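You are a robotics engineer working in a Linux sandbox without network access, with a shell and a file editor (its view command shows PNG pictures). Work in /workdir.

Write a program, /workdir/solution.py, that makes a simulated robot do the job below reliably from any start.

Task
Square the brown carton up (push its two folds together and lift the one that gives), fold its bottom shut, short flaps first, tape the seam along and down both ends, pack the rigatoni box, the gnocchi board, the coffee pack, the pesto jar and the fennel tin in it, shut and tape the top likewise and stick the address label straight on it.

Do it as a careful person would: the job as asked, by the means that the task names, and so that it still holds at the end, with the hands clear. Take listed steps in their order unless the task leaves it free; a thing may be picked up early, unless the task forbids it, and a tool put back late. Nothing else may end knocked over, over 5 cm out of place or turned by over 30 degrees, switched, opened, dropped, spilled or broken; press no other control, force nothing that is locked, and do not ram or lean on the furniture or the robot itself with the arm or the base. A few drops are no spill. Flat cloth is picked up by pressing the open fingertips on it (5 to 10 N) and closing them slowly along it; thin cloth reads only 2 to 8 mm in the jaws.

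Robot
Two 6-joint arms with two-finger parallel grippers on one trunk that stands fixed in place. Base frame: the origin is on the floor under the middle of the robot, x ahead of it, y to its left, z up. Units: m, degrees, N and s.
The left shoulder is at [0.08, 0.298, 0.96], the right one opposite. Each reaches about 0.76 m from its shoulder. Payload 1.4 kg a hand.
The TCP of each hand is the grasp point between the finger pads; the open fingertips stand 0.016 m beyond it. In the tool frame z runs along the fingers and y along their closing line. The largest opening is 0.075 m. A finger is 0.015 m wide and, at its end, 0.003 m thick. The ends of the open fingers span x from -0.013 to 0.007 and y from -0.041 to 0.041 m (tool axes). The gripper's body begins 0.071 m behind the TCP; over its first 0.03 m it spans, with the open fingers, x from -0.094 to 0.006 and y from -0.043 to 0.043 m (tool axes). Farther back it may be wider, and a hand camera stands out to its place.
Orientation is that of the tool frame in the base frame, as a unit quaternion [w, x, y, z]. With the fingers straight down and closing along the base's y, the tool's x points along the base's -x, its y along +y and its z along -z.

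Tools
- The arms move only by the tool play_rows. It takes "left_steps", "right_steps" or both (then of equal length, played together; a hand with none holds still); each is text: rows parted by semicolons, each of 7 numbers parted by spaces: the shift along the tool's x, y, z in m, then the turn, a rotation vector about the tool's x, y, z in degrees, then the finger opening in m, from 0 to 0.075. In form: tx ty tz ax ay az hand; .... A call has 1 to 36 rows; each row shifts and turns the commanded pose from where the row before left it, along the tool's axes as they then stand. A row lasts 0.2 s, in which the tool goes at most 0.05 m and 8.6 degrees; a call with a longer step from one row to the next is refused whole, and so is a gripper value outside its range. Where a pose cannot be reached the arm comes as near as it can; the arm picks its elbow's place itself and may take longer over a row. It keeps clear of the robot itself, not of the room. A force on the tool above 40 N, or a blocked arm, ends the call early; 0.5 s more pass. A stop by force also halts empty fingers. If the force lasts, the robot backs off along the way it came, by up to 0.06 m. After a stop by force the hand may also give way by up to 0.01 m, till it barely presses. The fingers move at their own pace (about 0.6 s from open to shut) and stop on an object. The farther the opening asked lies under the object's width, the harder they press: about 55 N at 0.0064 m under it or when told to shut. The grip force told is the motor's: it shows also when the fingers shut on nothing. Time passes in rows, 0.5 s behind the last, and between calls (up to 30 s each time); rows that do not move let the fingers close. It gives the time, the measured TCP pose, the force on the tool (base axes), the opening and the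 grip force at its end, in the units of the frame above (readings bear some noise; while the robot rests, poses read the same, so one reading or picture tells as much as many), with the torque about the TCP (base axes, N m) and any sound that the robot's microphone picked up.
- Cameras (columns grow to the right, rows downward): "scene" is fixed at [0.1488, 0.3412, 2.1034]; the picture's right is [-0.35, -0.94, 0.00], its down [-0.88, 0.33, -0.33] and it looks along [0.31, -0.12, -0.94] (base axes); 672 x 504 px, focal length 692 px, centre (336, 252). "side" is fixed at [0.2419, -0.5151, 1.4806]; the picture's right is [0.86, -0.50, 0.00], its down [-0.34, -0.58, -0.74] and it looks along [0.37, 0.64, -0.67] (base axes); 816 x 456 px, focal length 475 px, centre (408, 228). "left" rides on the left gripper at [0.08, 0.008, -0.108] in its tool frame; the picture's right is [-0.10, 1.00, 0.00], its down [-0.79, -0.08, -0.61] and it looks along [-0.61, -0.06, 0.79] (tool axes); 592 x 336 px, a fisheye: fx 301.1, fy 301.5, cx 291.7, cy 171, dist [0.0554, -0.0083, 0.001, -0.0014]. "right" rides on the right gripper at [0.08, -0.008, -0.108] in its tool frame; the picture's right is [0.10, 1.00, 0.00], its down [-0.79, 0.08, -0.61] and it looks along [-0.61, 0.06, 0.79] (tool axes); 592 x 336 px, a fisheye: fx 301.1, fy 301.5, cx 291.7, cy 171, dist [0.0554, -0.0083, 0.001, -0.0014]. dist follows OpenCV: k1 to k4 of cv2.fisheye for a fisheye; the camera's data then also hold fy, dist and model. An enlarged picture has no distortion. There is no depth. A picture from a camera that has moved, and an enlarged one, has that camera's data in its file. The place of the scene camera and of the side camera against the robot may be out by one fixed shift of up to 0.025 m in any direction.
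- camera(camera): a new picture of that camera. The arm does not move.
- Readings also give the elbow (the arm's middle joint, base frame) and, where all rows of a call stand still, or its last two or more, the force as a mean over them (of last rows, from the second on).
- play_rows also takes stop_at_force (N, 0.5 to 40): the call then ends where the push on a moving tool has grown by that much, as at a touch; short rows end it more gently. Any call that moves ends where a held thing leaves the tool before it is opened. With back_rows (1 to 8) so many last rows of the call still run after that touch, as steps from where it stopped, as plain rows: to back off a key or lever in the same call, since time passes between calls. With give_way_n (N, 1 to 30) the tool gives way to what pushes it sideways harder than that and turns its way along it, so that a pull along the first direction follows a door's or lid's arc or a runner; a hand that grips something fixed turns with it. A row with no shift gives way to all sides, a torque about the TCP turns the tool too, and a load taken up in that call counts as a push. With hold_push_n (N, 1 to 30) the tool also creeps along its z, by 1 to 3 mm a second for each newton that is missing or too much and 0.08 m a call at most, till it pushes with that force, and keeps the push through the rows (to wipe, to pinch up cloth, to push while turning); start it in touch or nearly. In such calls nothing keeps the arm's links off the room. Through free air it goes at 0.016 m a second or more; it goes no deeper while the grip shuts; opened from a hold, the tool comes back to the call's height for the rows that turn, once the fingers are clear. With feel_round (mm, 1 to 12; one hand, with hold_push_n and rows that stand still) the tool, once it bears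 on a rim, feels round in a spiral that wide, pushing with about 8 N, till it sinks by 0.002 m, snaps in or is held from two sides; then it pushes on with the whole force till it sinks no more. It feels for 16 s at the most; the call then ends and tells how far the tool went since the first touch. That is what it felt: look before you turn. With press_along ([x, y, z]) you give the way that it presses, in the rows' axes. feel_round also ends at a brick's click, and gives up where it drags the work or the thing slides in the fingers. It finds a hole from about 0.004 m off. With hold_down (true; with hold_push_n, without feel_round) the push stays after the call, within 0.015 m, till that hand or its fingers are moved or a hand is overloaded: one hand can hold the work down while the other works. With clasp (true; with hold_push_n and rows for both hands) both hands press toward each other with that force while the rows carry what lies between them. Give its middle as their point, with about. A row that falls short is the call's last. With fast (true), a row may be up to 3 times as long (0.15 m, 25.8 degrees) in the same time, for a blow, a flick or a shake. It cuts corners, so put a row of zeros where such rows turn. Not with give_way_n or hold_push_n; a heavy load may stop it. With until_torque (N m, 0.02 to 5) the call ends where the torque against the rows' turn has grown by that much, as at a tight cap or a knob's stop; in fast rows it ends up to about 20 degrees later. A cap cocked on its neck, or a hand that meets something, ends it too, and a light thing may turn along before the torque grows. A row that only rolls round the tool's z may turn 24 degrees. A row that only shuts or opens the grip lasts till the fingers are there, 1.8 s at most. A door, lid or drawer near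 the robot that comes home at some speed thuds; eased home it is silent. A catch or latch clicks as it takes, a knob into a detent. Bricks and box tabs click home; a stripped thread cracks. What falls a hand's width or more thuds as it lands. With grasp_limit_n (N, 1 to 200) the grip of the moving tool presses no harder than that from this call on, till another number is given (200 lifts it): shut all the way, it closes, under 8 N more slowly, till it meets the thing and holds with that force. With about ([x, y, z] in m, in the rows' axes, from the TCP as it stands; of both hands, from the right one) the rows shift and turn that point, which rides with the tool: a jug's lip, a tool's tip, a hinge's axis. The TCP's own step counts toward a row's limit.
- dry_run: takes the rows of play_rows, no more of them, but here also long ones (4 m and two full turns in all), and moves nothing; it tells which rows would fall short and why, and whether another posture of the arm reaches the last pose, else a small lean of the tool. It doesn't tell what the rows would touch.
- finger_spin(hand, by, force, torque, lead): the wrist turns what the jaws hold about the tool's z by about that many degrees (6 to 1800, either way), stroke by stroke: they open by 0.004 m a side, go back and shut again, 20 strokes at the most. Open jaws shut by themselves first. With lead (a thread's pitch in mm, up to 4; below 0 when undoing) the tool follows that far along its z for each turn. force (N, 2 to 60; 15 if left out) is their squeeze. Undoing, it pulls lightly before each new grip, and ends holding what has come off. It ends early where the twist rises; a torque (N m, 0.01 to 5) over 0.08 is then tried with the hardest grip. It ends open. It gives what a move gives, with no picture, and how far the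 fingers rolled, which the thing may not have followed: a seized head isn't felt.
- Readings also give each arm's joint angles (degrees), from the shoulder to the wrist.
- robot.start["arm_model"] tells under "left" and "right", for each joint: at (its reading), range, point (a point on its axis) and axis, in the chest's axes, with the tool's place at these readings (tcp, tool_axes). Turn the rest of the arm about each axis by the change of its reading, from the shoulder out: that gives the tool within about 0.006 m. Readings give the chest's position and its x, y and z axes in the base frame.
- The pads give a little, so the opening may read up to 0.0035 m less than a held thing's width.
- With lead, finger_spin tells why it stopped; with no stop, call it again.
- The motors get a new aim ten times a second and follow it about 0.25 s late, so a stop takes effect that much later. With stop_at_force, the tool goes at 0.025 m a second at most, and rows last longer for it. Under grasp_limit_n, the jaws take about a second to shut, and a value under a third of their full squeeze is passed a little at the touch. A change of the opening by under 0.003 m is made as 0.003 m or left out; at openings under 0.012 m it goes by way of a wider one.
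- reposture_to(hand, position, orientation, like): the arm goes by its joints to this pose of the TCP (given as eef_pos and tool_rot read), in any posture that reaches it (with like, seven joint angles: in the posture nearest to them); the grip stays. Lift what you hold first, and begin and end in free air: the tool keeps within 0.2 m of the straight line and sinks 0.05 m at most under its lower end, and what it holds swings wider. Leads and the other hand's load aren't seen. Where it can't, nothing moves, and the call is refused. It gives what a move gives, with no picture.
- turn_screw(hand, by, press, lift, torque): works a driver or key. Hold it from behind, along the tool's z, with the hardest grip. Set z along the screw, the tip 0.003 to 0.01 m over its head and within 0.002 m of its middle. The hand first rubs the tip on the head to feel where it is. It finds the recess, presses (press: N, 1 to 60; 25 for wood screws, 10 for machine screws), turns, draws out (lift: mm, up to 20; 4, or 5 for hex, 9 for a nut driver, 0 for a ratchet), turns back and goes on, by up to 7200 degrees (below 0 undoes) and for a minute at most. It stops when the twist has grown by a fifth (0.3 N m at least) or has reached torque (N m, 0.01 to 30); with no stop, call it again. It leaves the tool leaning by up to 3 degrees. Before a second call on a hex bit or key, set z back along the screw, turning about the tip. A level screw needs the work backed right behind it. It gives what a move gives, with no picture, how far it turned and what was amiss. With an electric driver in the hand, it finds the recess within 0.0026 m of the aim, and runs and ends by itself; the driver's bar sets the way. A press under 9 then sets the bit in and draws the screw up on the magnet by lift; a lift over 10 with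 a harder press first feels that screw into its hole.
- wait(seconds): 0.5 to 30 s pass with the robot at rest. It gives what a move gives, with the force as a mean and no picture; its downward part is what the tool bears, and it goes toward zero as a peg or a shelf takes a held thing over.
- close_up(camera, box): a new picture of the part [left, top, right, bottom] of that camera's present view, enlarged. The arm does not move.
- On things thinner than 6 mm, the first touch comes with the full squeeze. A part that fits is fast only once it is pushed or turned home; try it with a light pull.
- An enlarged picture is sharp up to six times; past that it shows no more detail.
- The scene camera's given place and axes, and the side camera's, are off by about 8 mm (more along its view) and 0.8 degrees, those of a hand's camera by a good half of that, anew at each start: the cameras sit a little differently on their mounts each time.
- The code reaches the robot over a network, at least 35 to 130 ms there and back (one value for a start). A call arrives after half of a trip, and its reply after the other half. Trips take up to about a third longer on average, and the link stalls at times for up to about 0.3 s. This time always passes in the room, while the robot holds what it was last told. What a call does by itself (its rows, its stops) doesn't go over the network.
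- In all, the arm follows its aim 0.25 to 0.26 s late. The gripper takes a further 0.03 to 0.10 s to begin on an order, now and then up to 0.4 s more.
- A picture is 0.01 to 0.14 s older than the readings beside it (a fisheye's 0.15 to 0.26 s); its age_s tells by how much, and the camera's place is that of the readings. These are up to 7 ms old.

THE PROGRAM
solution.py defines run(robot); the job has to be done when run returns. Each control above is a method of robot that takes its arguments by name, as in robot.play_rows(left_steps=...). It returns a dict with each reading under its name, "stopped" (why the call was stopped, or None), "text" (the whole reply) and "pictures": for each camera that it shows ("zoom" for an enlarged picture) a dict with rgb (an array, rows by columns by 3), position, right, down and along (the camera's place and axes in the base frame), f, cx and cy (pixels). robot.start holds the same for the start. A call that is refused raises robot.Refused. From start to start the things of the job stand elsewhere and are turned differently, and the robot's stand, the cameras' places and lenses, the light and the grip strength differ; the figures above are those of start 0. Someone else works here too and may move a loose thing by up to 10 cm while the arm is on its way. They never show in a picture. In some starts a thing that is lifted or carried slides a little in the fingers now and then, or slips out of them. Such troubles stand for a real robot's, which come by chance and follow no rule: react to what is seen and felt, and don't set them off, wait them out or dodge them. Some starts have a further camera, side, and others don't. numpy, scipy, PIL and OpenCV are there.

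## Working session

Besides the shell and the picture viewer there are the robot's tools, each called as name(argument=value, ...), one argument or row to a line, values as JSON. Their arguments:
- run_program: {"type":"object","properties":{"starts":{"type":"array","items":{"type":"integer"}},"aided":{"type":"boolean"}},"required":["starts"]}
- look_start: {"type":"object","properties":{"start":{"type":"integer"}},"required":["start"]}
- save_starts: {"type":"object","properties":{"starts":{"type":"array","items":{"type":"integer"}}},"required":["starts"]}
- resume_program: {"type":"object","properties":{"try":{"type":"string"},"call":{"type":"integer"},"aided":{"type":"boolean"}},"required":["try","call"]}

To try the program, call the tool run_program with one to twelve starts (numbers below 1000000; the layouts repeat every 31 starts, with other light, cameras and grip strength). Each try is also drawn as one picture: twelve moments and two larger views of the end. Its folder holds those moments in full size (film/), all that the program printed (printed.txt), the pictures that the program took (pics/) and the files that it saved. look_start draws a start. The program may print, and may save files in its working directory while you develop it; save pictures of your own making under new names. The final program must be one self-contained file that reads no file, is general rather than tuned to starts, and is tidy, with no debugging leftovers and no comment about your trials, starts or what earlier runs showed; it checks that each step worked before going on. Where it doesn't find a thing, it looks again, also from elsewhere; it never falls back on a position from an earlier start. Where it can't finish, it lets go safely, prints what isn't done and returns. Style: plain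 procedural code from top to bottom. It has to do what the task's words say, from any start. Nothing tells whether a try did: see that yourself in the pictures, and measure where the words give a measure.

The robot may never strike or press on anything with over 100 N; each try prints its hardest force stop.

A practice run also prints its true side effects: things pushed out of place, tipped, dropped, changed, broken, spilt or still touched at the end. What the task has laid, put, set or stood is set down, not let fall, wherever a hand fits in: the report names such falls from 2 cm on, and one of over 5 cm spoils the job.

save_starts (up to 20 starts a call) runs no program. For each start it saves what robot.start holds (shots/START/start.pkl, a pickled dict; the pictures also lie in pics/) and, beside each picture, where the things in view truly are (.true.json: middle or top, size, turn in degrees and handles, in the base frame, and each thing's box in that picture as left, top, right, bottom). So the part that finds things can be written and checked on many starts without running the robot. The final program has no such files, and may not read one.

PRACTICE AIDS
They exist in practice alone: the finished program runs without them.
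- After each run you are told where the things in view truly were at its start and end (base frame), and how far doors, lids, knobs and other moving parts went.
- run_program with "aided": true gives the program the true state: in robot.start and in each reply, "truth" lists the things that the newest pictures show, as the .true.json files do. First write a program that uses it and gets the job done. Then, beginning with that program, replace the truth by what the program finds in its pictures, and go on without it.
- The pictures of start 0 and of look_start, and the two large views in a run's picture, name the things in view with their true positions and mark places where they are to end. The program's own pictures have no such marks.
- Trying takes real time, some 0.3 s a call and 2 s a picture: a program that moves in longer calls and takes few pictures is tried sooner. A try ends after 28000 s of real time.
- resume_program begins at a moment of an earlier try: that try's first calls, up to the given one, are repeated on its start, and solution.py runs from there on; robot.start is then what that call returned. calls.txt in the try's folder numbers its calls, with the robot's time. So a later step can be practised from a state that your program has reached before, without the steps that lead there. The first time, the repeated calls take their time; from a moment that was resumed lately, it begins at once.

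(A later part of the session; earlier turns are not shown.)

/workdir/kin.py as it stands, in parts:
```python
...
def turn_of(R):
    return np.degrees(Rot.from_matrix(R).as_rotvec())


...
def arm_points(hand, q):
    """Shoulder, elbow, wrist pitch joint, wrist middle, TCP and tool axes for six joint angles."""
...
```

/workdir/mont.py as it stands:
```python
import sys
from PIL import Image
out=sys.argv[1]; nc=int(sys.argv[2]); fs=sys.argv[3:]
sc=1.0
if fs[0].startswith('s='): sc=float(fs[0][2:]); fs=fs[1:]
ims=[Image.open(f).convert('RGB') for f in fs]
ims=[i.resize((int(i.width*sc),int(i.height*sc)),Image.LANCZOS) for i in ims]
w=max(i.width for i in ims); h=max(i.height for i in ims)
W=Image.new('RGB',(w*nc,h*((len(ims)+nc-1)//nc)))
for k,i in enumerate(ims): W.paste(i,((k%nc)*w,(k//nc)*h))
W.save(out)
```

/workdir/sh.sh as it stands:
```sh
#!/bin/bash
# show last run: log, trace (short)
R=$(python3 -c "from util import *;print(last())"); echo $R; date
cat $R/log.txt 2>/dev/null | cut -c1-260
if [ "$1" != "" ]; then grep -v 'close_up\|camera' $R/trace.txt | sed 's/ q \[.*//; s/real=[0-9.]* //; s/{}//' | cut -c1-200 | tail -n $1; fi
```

resume_program(
  try="009_start9",
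  call=1,
  aided=true,
)

```text
start 9: the program ran to its end; ended at 18 s after 16 calls; force stops 0; side effects: pp carton is still touched; pp carton right is still touched; pp carton left is still touched; picture: runs/010_start9/film.png
truly, at the start (base frame, m): brown carton middle [0.41, -0.045, 0.742], turned -90.0 degrees; rigatoni box middle [0.591, 0.324, 0.761], turned 10.0 degrees; brown carton inside top [0.36, -0.045, 0.828], turned -90.0 degrees; gnocchi board middle [0.455, 0.44, 0.748], turned 12.0 degrees; coffee pack middle [0.386, 0.341, 0.76], turned -20.0 degrees; pesto jar middle [0.605, 0.144, 0.766], turned 67.0 degrees; fennel tin middle [0.623, 0.008, 0.76], turned -145.0 degrees; address label middle [0.635, -0.3, 0.815], turned -90.0 degrees; red tape gun middle [0.439, -0.466, 0.769], turned 10.0 degrees; brown carton right bottom flap middle [0.315, -0.25, 0.745], turned to -0.0 degrees (shut 90.0, open 0.0); brown carton back bottom flap middle [0.311, -0.215, 0.752], turned to 0.0 degrees (shut 90.0, open 0.0); brown carton left bottom flap middle [0.315, -0.01, 0.749], turned to 0.0 degrees (shut 90.0, open 0.0); brown carton right wall middle [0.41, -0.25, 0.745], turned to 2.0 degrees (shut 90.0, open 0.0); brown carton left wall middle [0.41, -0.01, 0.749], turned to 2.0 degrees (shut 90.0, open 0.0); brown carton back wall middle [0.41, -0.215, 0.752], turned to 178.0 degrees (shut 90.0, open 0.0); brown carton front bottom flap middle [0.311, -0.045, 0.742], turned to 0.0 degrees (shut 90.0, open 0.0)
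truly, at the end (base frame, m): brown carton middle [0.413, -0.042, 0.748], turned -88.0 degrees; rigatoni box middle [0.591, 0.324, 0.761], turned 10.0 degrees; brown carton inside top [0.364, -0.039, 0.835], turned -88.0 degrees; gnocchi board middle [0.455, 0.44, 0.748], turned 12.0 degrees; coffee pack middle [0.386, 0.341, 0.76], turned -20.0 degrees; pesto jar middle [0.605, 0.144, 0.766], turned 67.0 degrees; fennel tin middle [0.623, 0.008, 0.76], turned -145.0 degrees; address label middle [0.635, -0.3, 0.815], turned -90.0 degrees; brown carton left wall middle [0.412, -0.006, 0.753], turned to 2.1 degrees (shut 90.0, open 0.0); brown carton right wall middle [0.42, -0.246, 0.763], turned to 2.1 degrees (shut 90.0, open 0.0); red tape gun middle [0.439, -0.466, 0.769], turned 10.0 degrees; brown carton back wall middle [0.419, -0.211, 0.768], turned to 177.9 degrees (shut 90.0, open 0.0); brown carton left bottom flap middle [0.317, -0.01, 0.753], turned to 0.0 degrees (shut 90.0, open 0.0); brown carton left top flap middle [0.507, -0.003, 0.754], turned to 0.0 degrees (shut 90.0, open 0.0); brown carton right bottom flap middle [0.326, -0.249, 0.763], turned to -0.0 degrees (shut 90.0, open 0.0); brown carton front bottom flap middle [0.315, -0.045, 0.748], turned to 0.0 degrees (shut 90.0, open 0.0)
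truly, parts that move: brown carton right bottom flap turns from 90 (shut) to 0 (open) degrees: -0 at the start, -0 to -0 on the way, -0 at the end; brown carton back bottom flap turns from 90 (shut) to 0 (open) degrees: 0 at the start, 0 to 0 on the way, 0 at the end; brown carton left bottom flap turns from 90 (shut) to 0 (open) degrees: 0 at the start, 0 to 0 on the way, 0 at the end; brown carton right wall turns from 90 (shut) to 0 (open) degrees: 2 at the start, 2 to 2.1 on the way, 2.1 at the end; brown carton left wall turns from 90 (shut) to 0 (open) degrees: 2 at the start, 2 to 2.1 on the way, 2.1 at the end; brown carton back wall turns from 90 (shut) to 0 (open) degrees: 178 at the start, 177.9 to 178 on the way, 177.9 at the end; brown carton front bottom flap turns from 90 (shut) to 0 (open) degrees: 0 at the start, 0 to 0 on the way, 0 at the end; brown carton left top flap turns from 90 (shut) to 0 (open) degrees: 0 at the start, 0 to 0 on the way, 0 at the end
```

```bash
cd /workdir; ./sh.sh 50; R=$(ls -d runs/* | tail -1); python3 mont.py v/a.png 3 s=0.5 $R/a*.png
```

```text
/workdir/runs/010_start9
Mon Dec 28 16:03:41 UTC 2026
a0 bbf=0 bw=178 fbf=0 lbf=0 ltf=0 lw=2 rbf=-0 rw=2 {'centre': [0.411, -0.045, 0.75], 'yaw': -89.0, 'tilt': 4}
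a1 bbf=0 bw=178 fbf=0 lbf=0 ltf=0 lw=2 rbf=-0 rw=2 {'centre': [0.412, -0.044, 0.749], 'yaw': -89.0, 'tilt': 3}
a2 bbf=0 bw=178 fbf=0 lbf=0 ltf=0 lw=2 rbf=-0 rw=2 {'centre': [0.412, -0.044, 0.749], 'yaw': -89.0, 'tilt': 4}
a3 bbf=0 bw=178 fbf=0 lbf=0 ltf=0 lw=2 rbf=-0 rw=2 {'centre': [0.412, -0.044, 0.749], 'yaw': -89.0, 'tilt': 3}
a4 bbf=0 bw=178 fbf=-0 lbf=0 ltf=0 lw=2 rbf=-0 rw=2 {'centre': [0.412, -0.042, 0.749], 'yaw': -88.0, 'tilt': 3}
a5 bbf=0 bw=178 fbf=0 lbf=0 ltf=0 lw=2 rbf=-0 rw=2 {'centre': [0.413, -0.042, 0.749], 'yaw': -88.0, 'tilt': 4}
a6 bbf=0 bw=178 fbf=0 lbf=0 ltf=0 lw=2 rbf=-0 rw=2 {'centre': [0.413, -0.042, 0.748], 'yaw': -88.0, 'tilt': 3}
MARK open call 17 t 18.1
2 play_rows t=4.2 
    l cmd [0.407  0.0788 0.7565] err [-0.5  3.8 -0.3] rot [ 0.9  0.2 -0.2] F [-4.7  4.8  2.6] M [-0.07, 0.01, -0.01] w 0.0000
    r cmd [ 0.407  -0.3388  0.7565] err [-1.6 -4.6 -1.9] rot [-1.   0.3  0.4] F [ 4.9 -3.5 -3. ] M [0.02, 0.02, -0.01] w 0.0000
3 play_rows t=6.0 
    r cmd [ 0.407  -0.3312  0.7851] err [  1.7 -11.8  -7.1] rot [-4.  -0.9  0.8] F [-0.3 -3.7 -1.2] M [-0.16, 0.01, -0.06] w 0.0000
4 play_rows t=7.4 
    l cmd [0.407  0.0748 0.7565] err [-0.8  7.7 -0.4] rot [ 1.7  0.3 -0.3] F [-1.28  6.86  4.84] M [-0.04, -0.13, -0.06] w 0.0000
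    r cmd [ 0.407  -0.3239  0.7896] err [  3.1 -18.   -9.2] rot [-5.5 -1.2  1.1] F [-3.45 -4.67  0.93] M [-0.17, -0.01, -0.01] w 0.0000
6 play_rows t=9.2 
    l cmd [0.407  0.0708 0.7565] err [-1.5 11.1 -0.6] rot [ 2.8  0.2 -0.3] F [-3.03 10.13  8.61] M [-0.02, -0.17, -0.01] w 0.0000
    r cmd [ 0.407  -0.3163  0.7933] err [  3.6 -24.4 -13.9] rot [-7.3 -1.9  2. ] F [  3.56 -12.34  -1.35] M [-0.07, 0.07, -0.08] w 0.0000
8 play_rows t=10.9 
    l cmd [0.407  0.0668 0.7565] err [-1.6 14.7 -0.8] rot [ 3.7  0.2 -0.4] F [-3.4  11.74 10.  ] M [-0.01, -0.15, 0.05] w 0.0000
    r cmd [ 0.407  -0.3087  0.7969] err [  4.2 -31.2 -17.7] rot [-9.1 -2.2  2.3] F [ -1.92 -12.96  -0.31] M [-0.1, 0.11, -0.13] w 0.0000
10 play_rows t=12.8 
    l cmd [0.407  0.0628 0.7565] err [-1.9 18.5 -1. ] rot [ 4.3  0.3 -0.3] F [-1.3  13.53 12.34] M [0.04, -0.14, 0.04] w 0.0000
    r cmd [ 0.407  -0.3011  0.8005] err [  5.6 -37.4 -22.1] rot [-11.1  -3.1   3.2] F [ -3.46 -14.7    0.95] M [-0.11, 0.05, -0.14] w 0.0000
12 play_rows t=14.6 
    l cmd [0.407  0.0588 0.7565] err [-2.4 23.4 -2.7] rot [ 5.9  0.3 -0.2] F [-0.24 15.08 13.72] M [0.13, -0.05, 0.04] w 0.0000
    r cmd [ 0.407  -0.2935  0.8041] err [  7.5 -41.9 -25.7] rot [-12.7  -3.9   3.7] F [ -1.16 -18.56   0.64] M [-0.08, 0.03, -0.18] w 0.0000
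14 play_rows t=16.4 
    l cmd [0.407  0.0548 0.7565] err [-2.9 26.7 -3. ] rot [ 7.   0.3 -0.2] F [-1.7  16.79 15.19] M [0.09, -0.06, 0.08] w 0.0000
    r cmd [ 0.407  -0.2859  0.8077] err [  9.3 -48.8 -28.5] rot [-14.7  -4.7   4.4] F [ -2.38 -20.59   1.13] M [-0.15, 0.06, -0.17] w 0.0000
16 play_rows t=18.1 
    l cmd [0.407  0.0508 0.7565] err [-3.1 30.3 -3.1] rot [ 7.5  0.4 -0.1] F [-0.26 18.22 16.11] M [0.03, -0.05, 0.08] w 0.0000
    r cmd [ 0.407  -0.2783  0.8113] err [ 10.4 -55.5 -34.7] rot [-16.7  -5.8   4.9] F [  1.28 -26.12   0.93] M [-0.07, 0.12, -0.25] w 0.0000
```

```bash
cd /workdir; cat > t.py <<'E'
from util import *
import re
def jac(h,q):
    p0,R0=arm_points(h,q)[4:]; J=[]
    for e in np.eye(6):
        p,R=arm_points(h,q+0.01*e)[4:]; J.append(np.r_[(p-p0),np.radians(turn_of(R@R0.T))]/np.radians(0.01))
    return np.array(J).T
num=lambda s: np.array([float(x) for x in re.findall(r'-?\d+\.?\d*',s)])
for f in ['runs/010_start9','runs/007_start9','runs/005_start9']:
  for l in open(f+'/trace.txt'):
    m=re.match(r'\s+([lr]) cmd (.*) err (.*) rot (.*) F (.*) M (.*) w .* q (.*)',l)
    if not m: continue
    h='left' if m[1]=='l' else 'right'; q=np.delete(num(m[7]),2); J=jac(h,q)
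    F=num(m[5])
    if np.linalg.norm(F)<14: continue
    dq=np.linalg.solve(J,np.r_[num(m[3])/1000,np.radians(num(m[4]))]); tau=J.T@np.r_[F,num(m[6])]
    print(h[0],np.degrees(dq).round(1),tau.round(1),(tau/dq).round(0))
E
python3 t.py
```

```text
l [-0.5 -0.4 -0.2  2.8  3.2 -1.5] [-3.4 -2.5  0.8  1.6  0.7 -0.3] [ 365.  352. -207.   34.   12.   12.]
l [-0.8 -0.5 -0.1  3.1  3.7 -1.8] [-4.4 -3.6 -0.1  1.4  0.9 -0.4] [319. 388.  51.  26.  14.  12.]
r [-0.9  0.   0.4 -5.2 10.2 -2.8] [-5.5 -0.5 -0.5 -0.2  2.3 -0.4] [   351. -34731.    -75.      2.     13.      7.]
l [-0.8 -0.5 -0.1  3.7  5.1 -1.8] [-5.2 -4.  -0.3  1.5  1.2 -0.4] [363. 482. 229.  23.  14.  12.]
r [-0.9 -0.   0.6 -6.3 11.6 -3.2] [-6.9 -1.  -1.6 -0.9  2.7 -0.5] [ 434. 1471. -163.    8.   13.    9.]
l [-0.8 -0.5 -0.1  4.3  6.1 -1.9] [-5.5 -4.2  0.2  2.   1.3 -0.4] [ 390.  445. -127.   27.   12.   13.]
r [-1.1 -0.1  0.5 -7.1 13.4 -4. ] [-7.7 -1.  -1.5 -0.7  3.1 -0.5] [ 417.  419. -155.    6.   13.    8.]
l [-1.1 -0.6  0.1  4.6  6.5 -2.1] [-6.3 -4.7 -0.2  1.9  1.5 -0.5] [ 334.  417. -209.   23.   13.   13.]
r [-1.3 -0.2  1.4 -9.  15.1 -4.6] [-9.6 -1.8 -3.2 -1.7  3.6 -0.7] [ 435.  432. -130.   11.   14.    8.]
l [-1.  -0.8 -0.4  4.1  4.3 -1.8] [-5.8 -6.8 -1.5  1.7  1.  -0.4] [350. 463. 207.  24.  13.  14.]
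r [-0.8 -0.7 -0.4  0.4  5.  -2. ] [-4.1 -5.6 -3.9 -0.3  1.3 -0.4] [282. 433. 568. -45.  15.  10.]
l [ 0.  -0.9 -0.9  2.4  0.   0.1] [ 0.  -7.2 -3.4  0.9 -0.   0. ] [221. 443. 210.  21. -68.   9.]
l [ 0.  -1.5 -1.1  4.5  0.1  0.1] [  0.1 -11.   -5.    1.5  -0.1   0.1] [371. 410. 261.  19. -46.  24.]
l [-0.2 -3.8 -1.9  7.1  0.7 -0.1] [-0.2 -4.6 -2.7  0.2  0.2 -0.1] [47. 69. 82.  2. 17. 51.]
l [-0.3 -5.6 -1.6  8.2  0.6 -0.3] [ 0.  -6.  -4.1 -0.2  0.1  0. ] [ -9.  61. 150.  -1.   6.  -2.]
```

```bash
cd /workdir && ls && cat kin.py && cat mot.py
```

```text
build.py
cal.pkl
cal.py
dev.py
e1.py
e2.py
e3.py
e4.py
gen.py
kin.py
mont.py
mot.py
parts.txt
pics
runs
sh.sh
shots
solution.py
start0
t.py
tab.py
util.py
v
import numpy as np
from scipy.spatial.transform import Rotation as Rot

TABLE = 0.74
SIDE = {"left": 1.0, "right": -1.0}
LIMITS = np.array([[-148, 173], [-88, 118], [2, 175], [-88, 88], [2, 178], [-118, 118]], float)
DOWN = np.diag([-1.0, 1.0, -1.0])
WRIST_TO_TCP = np.array([0.044, 0.0, 0.1664])
X, Y, Z = np.eye(3)


def vec(*a):
    return np.array(a, float)


def unit(v):
    v = np.asarray(v, float)
    return v / (np.linalg.norm(v) + 1e-12)


def rx(a):
    c, s = np.cos(np.radians(a)), np.sin(np.radians(a))
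    return np.array([[1, 0, 0], [0, c, -s], [0, s, c]])


def ry(a):
    c, s = np.cos(np.radians(a)), np.sin(np.radians(a))
    return np.array([[c, 0, s], [0, 1, 0], [-s, 0, c]])


def rz(a):
    c, s = np.cos(np.radians(a)), np.sin(np.radians(a))
    return np.array([[c, -s, 0], [s, c, 0], [0, 0, 1]])


def turn(v):
    return Rot.from_rotvec(np.radians(v)).as_matrix()


def turn_of(R):
    return np.degrees(Rot.from_matrix(R).as_rotvec())


def wrap(a):
    return (a + 180.0) % 360.0 - 180.0


def arm_points(hand, q):
    """Shoulder, elbow, wrist pitch joint, wrist middle, TCP and tool axes for six joint angles."""
    s = SIDE[hand]
    A = rz(-s * q[0])
    shoulder = vec(0.06, 0.3 * s, 0.96) + A @ vec(0.02, 0, 0)
    elbow = shoulder + A @ ry(q[1]) @ vec(0, 0, 0.264)
    pitch = elbow + A @ ry(q[1] + q[2]) @ vec(-0.06, 0, 0.245)
    wrist = pitch + A @ ry(q[1] + q[2] + q[3]) @ vec(0, 0, 0.074)
    R = A @ ry(q[1] + q[2] + q[3] - 180) @ rx(s * (q[4] - 90)) @ DOWN @ rz(-s * q[5])
    return shoulder, elbow, pitch, wrist, wrist + R @ WRIST_TO_TCP, R


def solve_arm(hand, p, R):
    """Joint angles for a TCP pose and the smallest margin to a limit in degrees (below 0: out of reach)."""
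    s = SIDE[hand]
    w = p - R @ WRIST_TO_TCP - vec(0.06, 0.3 * s, 0.96)
    az = np.degrees(np.arctan2(w[1], w[0]))
    M = rz(-az) @ R
    z = M[:, 2]
    yaw = np.degrees(np.arcsin(np.clip(z[1], -1, 1)))
    phi = wrap(np.degrees(np.arctan2(-z[0], -z[2])) + 45) - 45
    N = (ry(phi) @ rx(yaw) @ DOWN).T @ M
    roll = np.degrees(np.arctan2(N[1, 0], N[0, 0]))
    r = np.hypot(w[0], w[1]) - 0.02 + 0.074 * np.sin(np.radians(phi))
    h = w[2] + 0.074 * np.cos(np.radians(phi))
    a, b, d = 0.264, 0.25224, np.hypot(r, h)
    c = (d * d - a * a - b * b) / (2 * a * b)
    bend = np.arccos(np.clip(c, -1, 1))
    q2 = np.degrees(np.arctan2(r, h) - np.arctan2(b * np.sin(bend), a + b * np.cos(bend)))
    q3 = np.degrees(bend) + 13.76
    q = vec(-s * az, q2, q3, phi + 180 - q2 - q3, 90 + s * yaw, -s * roll)
    margin = min((q - LIMITS[:, 0]).min(), (LIMITS[:, 1] - q).min(), (a + b - d) * 1000)
    return q, margin


class State:
    """What the program knows: the robot, its last reply and the commanded poses."""


S = State()


def read_pose(hand):
    w = S.last[hand + "_tool_rot"]
    return vec(*S.last[hand + "_eef_pos"]), Rot.from_quat([w[1], w[2], w[3], w[0]]).as_matrix()


def offset_pose(hand, p, R, offsets):
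    """The pose that the tool has when the joints stand so many degrees further."""
    q = solve_arm(hand, p, R)[0]
    p0, R0 = arm_points(hand, q)[4:]
    p1, R1 = arm_points(hand, q + offsets)[4:]
    return p + p1 - p0, R1 @ R0.T @ R


def pose(hand):
    return offset_pose(hand, *read_pose(hand), S.offsets[hand])


def force(hand):
    return vec(*S.last.get(hand + "_mean force", S.last[hand + "_ft_force"]))


def width(hand):
    return S.last[hand + "_grip_width"]


def call(tool, **args):
    reply = getattr(S.robot, tool)(**args)
    if "left_eef_pos" in reply:
        S.last = reply
    return reply


def begin(robot):
    S.robot, S.last = robot, robot.start
    S.offsets = {h: np.zeros(6) for h in SIDE}
    S.sent = {h: read_pose(h) for h in SIDE}
    S.cmd = {h: pose(h) for h in SIDE}
    S.grip = {h: 0.075 for h in SIDE}


def tool(azimuth, tilt=0.0, roll=0.0):
    """Tool axes: fingers down, leant by tilt so that they point along the azimuth, rolled about themselves."""
    return rz(azimuth) @ ry(-tilt) @ DOWN @ rz(roll)


def blend(a, b, t):
    return a[0] + t * (b[0] - a[0]), a[1] @ turn(t * turn_of(a[1].T @ b[1]))


def play(paths, step=0.03, swing=7.0, rest=0, **options):
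    """Takes each hand through its list of (position, axes[, opening]); the lists run in step."""
    rows = {h: [] for h in paths}
    at = {h: S.cmd[h] for h in paths}
    grip = dict(S.grip)
    for k in range(max(len(w) for w in paths.values())):
        goal = {h: w[min(k, len(w) - 1)] for h, w in paths.items()}
        n = 1
        for h, g in goal.items():
            n = max(n, np.linalg.norm(g[0] - at[h][0]) / step, np.linalg.norm(turn_of(at[h][1].T @ g[1])) / swing)
        n = int(np.ceil(n - 1e-6))
        for h, g in goal.items():
            grip[h] = g[2] if len(g) > 2 else grip[h]
            rows[h] += [blend(at[h], g, (i + 1) / n) + (grip[h],) for i in range(n)]
            at[h] = g
    for h in rows:
        rows[h] += [rows[h][-1]] * rest
    for k in range(0, len(rows[h]), 36):
        for h in rows:
            text = []
            for p, R, g in rows[h][k:k + 36]:
                (p0, R0), (p1, R1) = S.sent[h], offset_pose(h, p, R, -S.offsets[h])
                text.append("%.5f %.5f %.5f %.3f %.3f %.3f %.4f" % (*(R0.T @ (p1 - p0)), *turn_of(R0.T @ R1), g))
                S.sent[h], S.cmd[h], S.grip[h] = (p1, R1), (p, R), g
            options[h + "_steps"] = ";".join(text)
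        if call("play_rows", **options)["stopped"]:
            for h in rows:
                S.sent[h], S.cmd[h] = read_pose(h), pose(h)
            return False
    return True


def move(hand, p=None, R=None, grip=None, **options):
    goal = (S.cmd[hand][0] if p is None else p, S.cmd[hand][1] if R is None else R, S.grip[hand] if grip is None else grip)
    return play({hand: [goal]}, **options)


def project(pic, P):
    c = (np.asarray(P, float) - pic["position"]) @ np.array([pic["right"], pic["down"], pic["along"]]).T
    if pic.get("model") == "fisheye":
        r = np.hypot(c[..., 0], c[..., 1]) + 1e-9
        t = np.arctan2(r, c[..., 2])
        k = t * (1 + sum(d * t ** (2 * i + 2) for i, d in enumerate(pic["dist"]))) / r
    else:
        k = 1 / c[..., 2]
    return np.stack([pic["cx"] + pic["f"] * k * c[..., 0], pic["cy"] + pic.get("fy", pic["f"]) * k * c[..., 1]], -1)


TIP = vec(-0.003, 0.0, 0.016)


def tip(p, R, grip=0.0):
    """The waypoint that puts the middle between the fingertips at p."""
    return p - R @ TIP, R, grip
```

```bash
cd /workdir && cat dev.py && cat build.py && cat sh.sh && cat e3.py && cat util.py && cat mont.py
```

```text
import time, pickle, base64, zlib
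from PIL import Image
np.set_printoptions(precision=4, suppress=True, linewidth=200)
NC=[0]
def log(*a):
    with open('log.txt','a') as f: print(*a,file=f)
_call=call
def call(tool,**args):
    t=time.time()
    r=_call(tool,**args); NC[0]+=1
    with open('trace.txt','a') as f:
        s='%d %s t=%s real=%.1f '%(NC[0],tool,S.last['time_s'],time.time()-t)+str({k:v for k,v in args.items() if not k.endswith('_steps')})
        for h in SIDE:
            if h+'_steps' in args:
                p,R=pose(h); s+='\n    %s cmd %s err %s rot %s F %s M %s w %.4f q %s'%(h[0],S.cmd[h][0],((p-S.cmd[h][0])*1000).round(1),turn_of(R@S.cmd[h][1].T).round(1),force(h),S.last[h+'_moment'],width(h),S.last[h+'_joint angles'])
        extra=[l for l in r['text'].split('\n') if not l.startswith(('left_','right_','chest','time_s','right joints allow','left joints allow'))]
        if tool not in('camera','close_up') and (extra or r['stopped']): s+='\n    !! %s %s'%(r['stopped'],extra)
        print(s,file=f)
    if 'truth' in r: TRUTH.update({t['name']:t for t in r['truth']})
    return r
TRUTH={}
def save(pic,name):
    Image.fromarray(np.ascontiguousarray(pic['rgb'])).save(name+'.png')
    pickle.dump({k:v for k,v in pic.items() if k!='rgb'},open(name+'.pkl','wb'))
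def shot(name,cam,P=None,half=0.2):
    full=S.robot.start['pictures'].get(cam) or PICS0[cam]
    if P is None:
        p=call('camera',camera=cam)['pictures'][cam]
    else:
        if cam in SIDE: full=call('camera',camera=cam)['pictures'][cam]
        u,v=project(full,P); r=half*full['f']/np.linalg.norm(P-full['position']); H,W=full['rgb'].shape[:2]
        p=call('close_up',camera=cam,box=[int(max(0,u-r)),int(max(0,v-r*H/W)),int(min(W,u+r)),int(min(H,v+r*H/W))])['pictures']['zoom']
    save(p,name); return p
PICS0={}
def mark(name):
    PICS0.update({k:dict(v,rgb=np.zeros_like(v['rgb'])) for k,v in S.robot.start['pictures'].items() if k in('scene','side') and k not in PICS0})
    d={k:v for k,v in S.__dict__.items() if k not in('robot','last')}
    pickle.dump((NC[0],d,PICS0,TRUTH),open('mark_%s.pkl'%name,'wb')); log('MARK',name,'call',NC[0],'t',S.last['time_s'])
def restore(robot):
    n,d,p,t=pickle.loads(zlib.decompress(base64.b64decode(RESUME)))
    NC[0]=n; S.__dict__.update(d); PICS0.update(p); TRUTH.update(t); S.robot=robot
    S.last=robot.start
    if 'left_eef_pos' not in S.last: call('wait',seconds=0.5)
def angles(tag=''):
    log(tag,' '.join('%s=%.0f'%(''.join(w[0] for w in n.split()[2:]),t['now']) for n,t in sorted(TRUTH.items()) if 'now' in t), {k:TRUTH['brown carton'].get(k) for k in('centre','yaw','tilt')} if 'brown carton' in TRUTH else '')
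def cal9():
    S.offsets={'left':vec(-0.2,0.3,0.1,0.35,0.75,-1.2),'right':vec(0,0.4,0.0,0.4,0.7,-1.2)}
import sys,base64,zlib,pickle,os
# usage: build.py exp.py [markfile]
parts=open('parts.txt').read().split()
s=''.join(open(f).read() for f in parts)+open('dev.py').read()
if len(sys.argv)>2:
    b=open(sys.argv[2],'rb').read(); s+='RESUME=%r\n'%base64.b64encode(zlib.compress(b)).decode(); print('resume at call',pickle.loads(b)[0])
s+=open(sys.argv[1]).read()
compile(s,'solution.py','exec'); open('solution.py','w').write(s)
#!/bin/bash
# show last run: log, trace (short)
R=$(python3 -c "from util import *;print(last())"); echo $R; date
cat $R/log.txt 2>/dev/null | cut -c1-260
if [ "$1" != "" ]; then grep -v 'close_up\|camera' $R/trace.txt | sed 's/ q \[.*//; s/real=[0-9.]* //; s/{}//' | cut -c1-200 | tail -n $1; fi
def look(n,cam='side'):
    if cam=='side': shot(n,'side',vec(0.41,-0.08,0.82),0.42)
    else: save(call('close_up',camera=cam,box=[190,70,390,200])['pictures']['zoom'],n)
    angles(n)
def run(robot):
    restore(robot)
    C=vec(0.41,-0.045,0.74)
    RL=rx(-25)@DOWN; RR=rx(25)@DOWN
    l=C+vec(0,0.123+0.012,0.002); r=C+vec(0,-0.293-0.012,0.002)
    play({'left':[tip(l-0.018*Y,RL)],'right':[tip(r+0.018*Y,RR)]},step=0.005)
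    play({'right':[tip(r+0.028*Y+0.03*Z,rx(35)@DOWN)]},step=0.005)
    for k in range(7):
        play({'left':[tip(l-(0.022+0.004*k)*Y,RL)],'right':[tip(r+(0.036+0.008*k)*Y+(0.035+0.004*k)*Z,rx(38+2*k)@DOWN)]},step=0.005,rest=2)
        look('a%d'%k)
        if TRUTH['brown carton right wall']['now']>15: break
    mark('open')
import json,pickle,glob,cv2,sys,os
import numpy as np
from PIL import Image
for _f in open('/workdir/parts.txt').read().split(): exec(open('/workdir/'+_f).read())
np.set_printoptions(precision=4, suppress=True, linewidth=200)
def load(path):
    b=path[:-4]
    d=pickle.load(open(b+'.pkl','rb')) if os.path.exists(b+'.pkl') else json.load(open(b+'.json'))
    d={k:(np.array(v) if isinstance(v,list) else v) for k,v in d.items()}
    d['rgb']=np.array(Image.open(path).convert('RGB')); return d
def rect(pic,o,ex,ey,nx,ny,res,grid=0.01):
    """image whose columns run along ex from o, rows along -ey (ey up)"""
    u,v=np.meshgrid(np.arange(nx),np.arange(ny))
    P=o+u[...,None]*res*ex+(ny-1-v[...,None])*res*ey
    m=project(pic,P).astype(np.float32)
    im=cv2.remap(pic['rgb'],m[...,0],m[...,1],cv2.INTER_LINEAR)
    if grid:
        g=int(round(grid/res))
        for i in range(0,nx,g):
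            for j in range(ny-1,-1,-g): cv2.circle(im,(i,j),2 if (i//g)%5==0 and ((ny-1-j)//g)%5==0 else 1,(0,255,0),-1)
    return im
def wr(path,im): Image.fromarray(np.ascontiguousarray(im)).save(path)
def last(): return sorted(glob.glob('/workdir/runs/*'),key=lambda s:int(os.path.basename(s).split('_')[0]))[-1]
import sys
from PIL import Image
out=sys.argv[1]; nc=int(sys.argv[2]); fs=sys.argv[3:]
sc=1.0
if fs[0].startswith('s='): sc=float(fs[0][2:]); fs=fs[1:]
ims=[Image.open(f).convert('RGB') for f in fs]
ims=[i.resize((int(i.width*sc),int(i.height*sc)),Image.LANCZOS) for i in ims]
w=max(i.width for i in ims); h=max(i.height for i in ims)
W=Image.new('RGB',(w*nc,h*((len(ims)+nc-1)//nc)))
for k,i in enumerate(ims): W.paste(i,((k%nc)*w,(k//nc)*h))
W.save(out)
```

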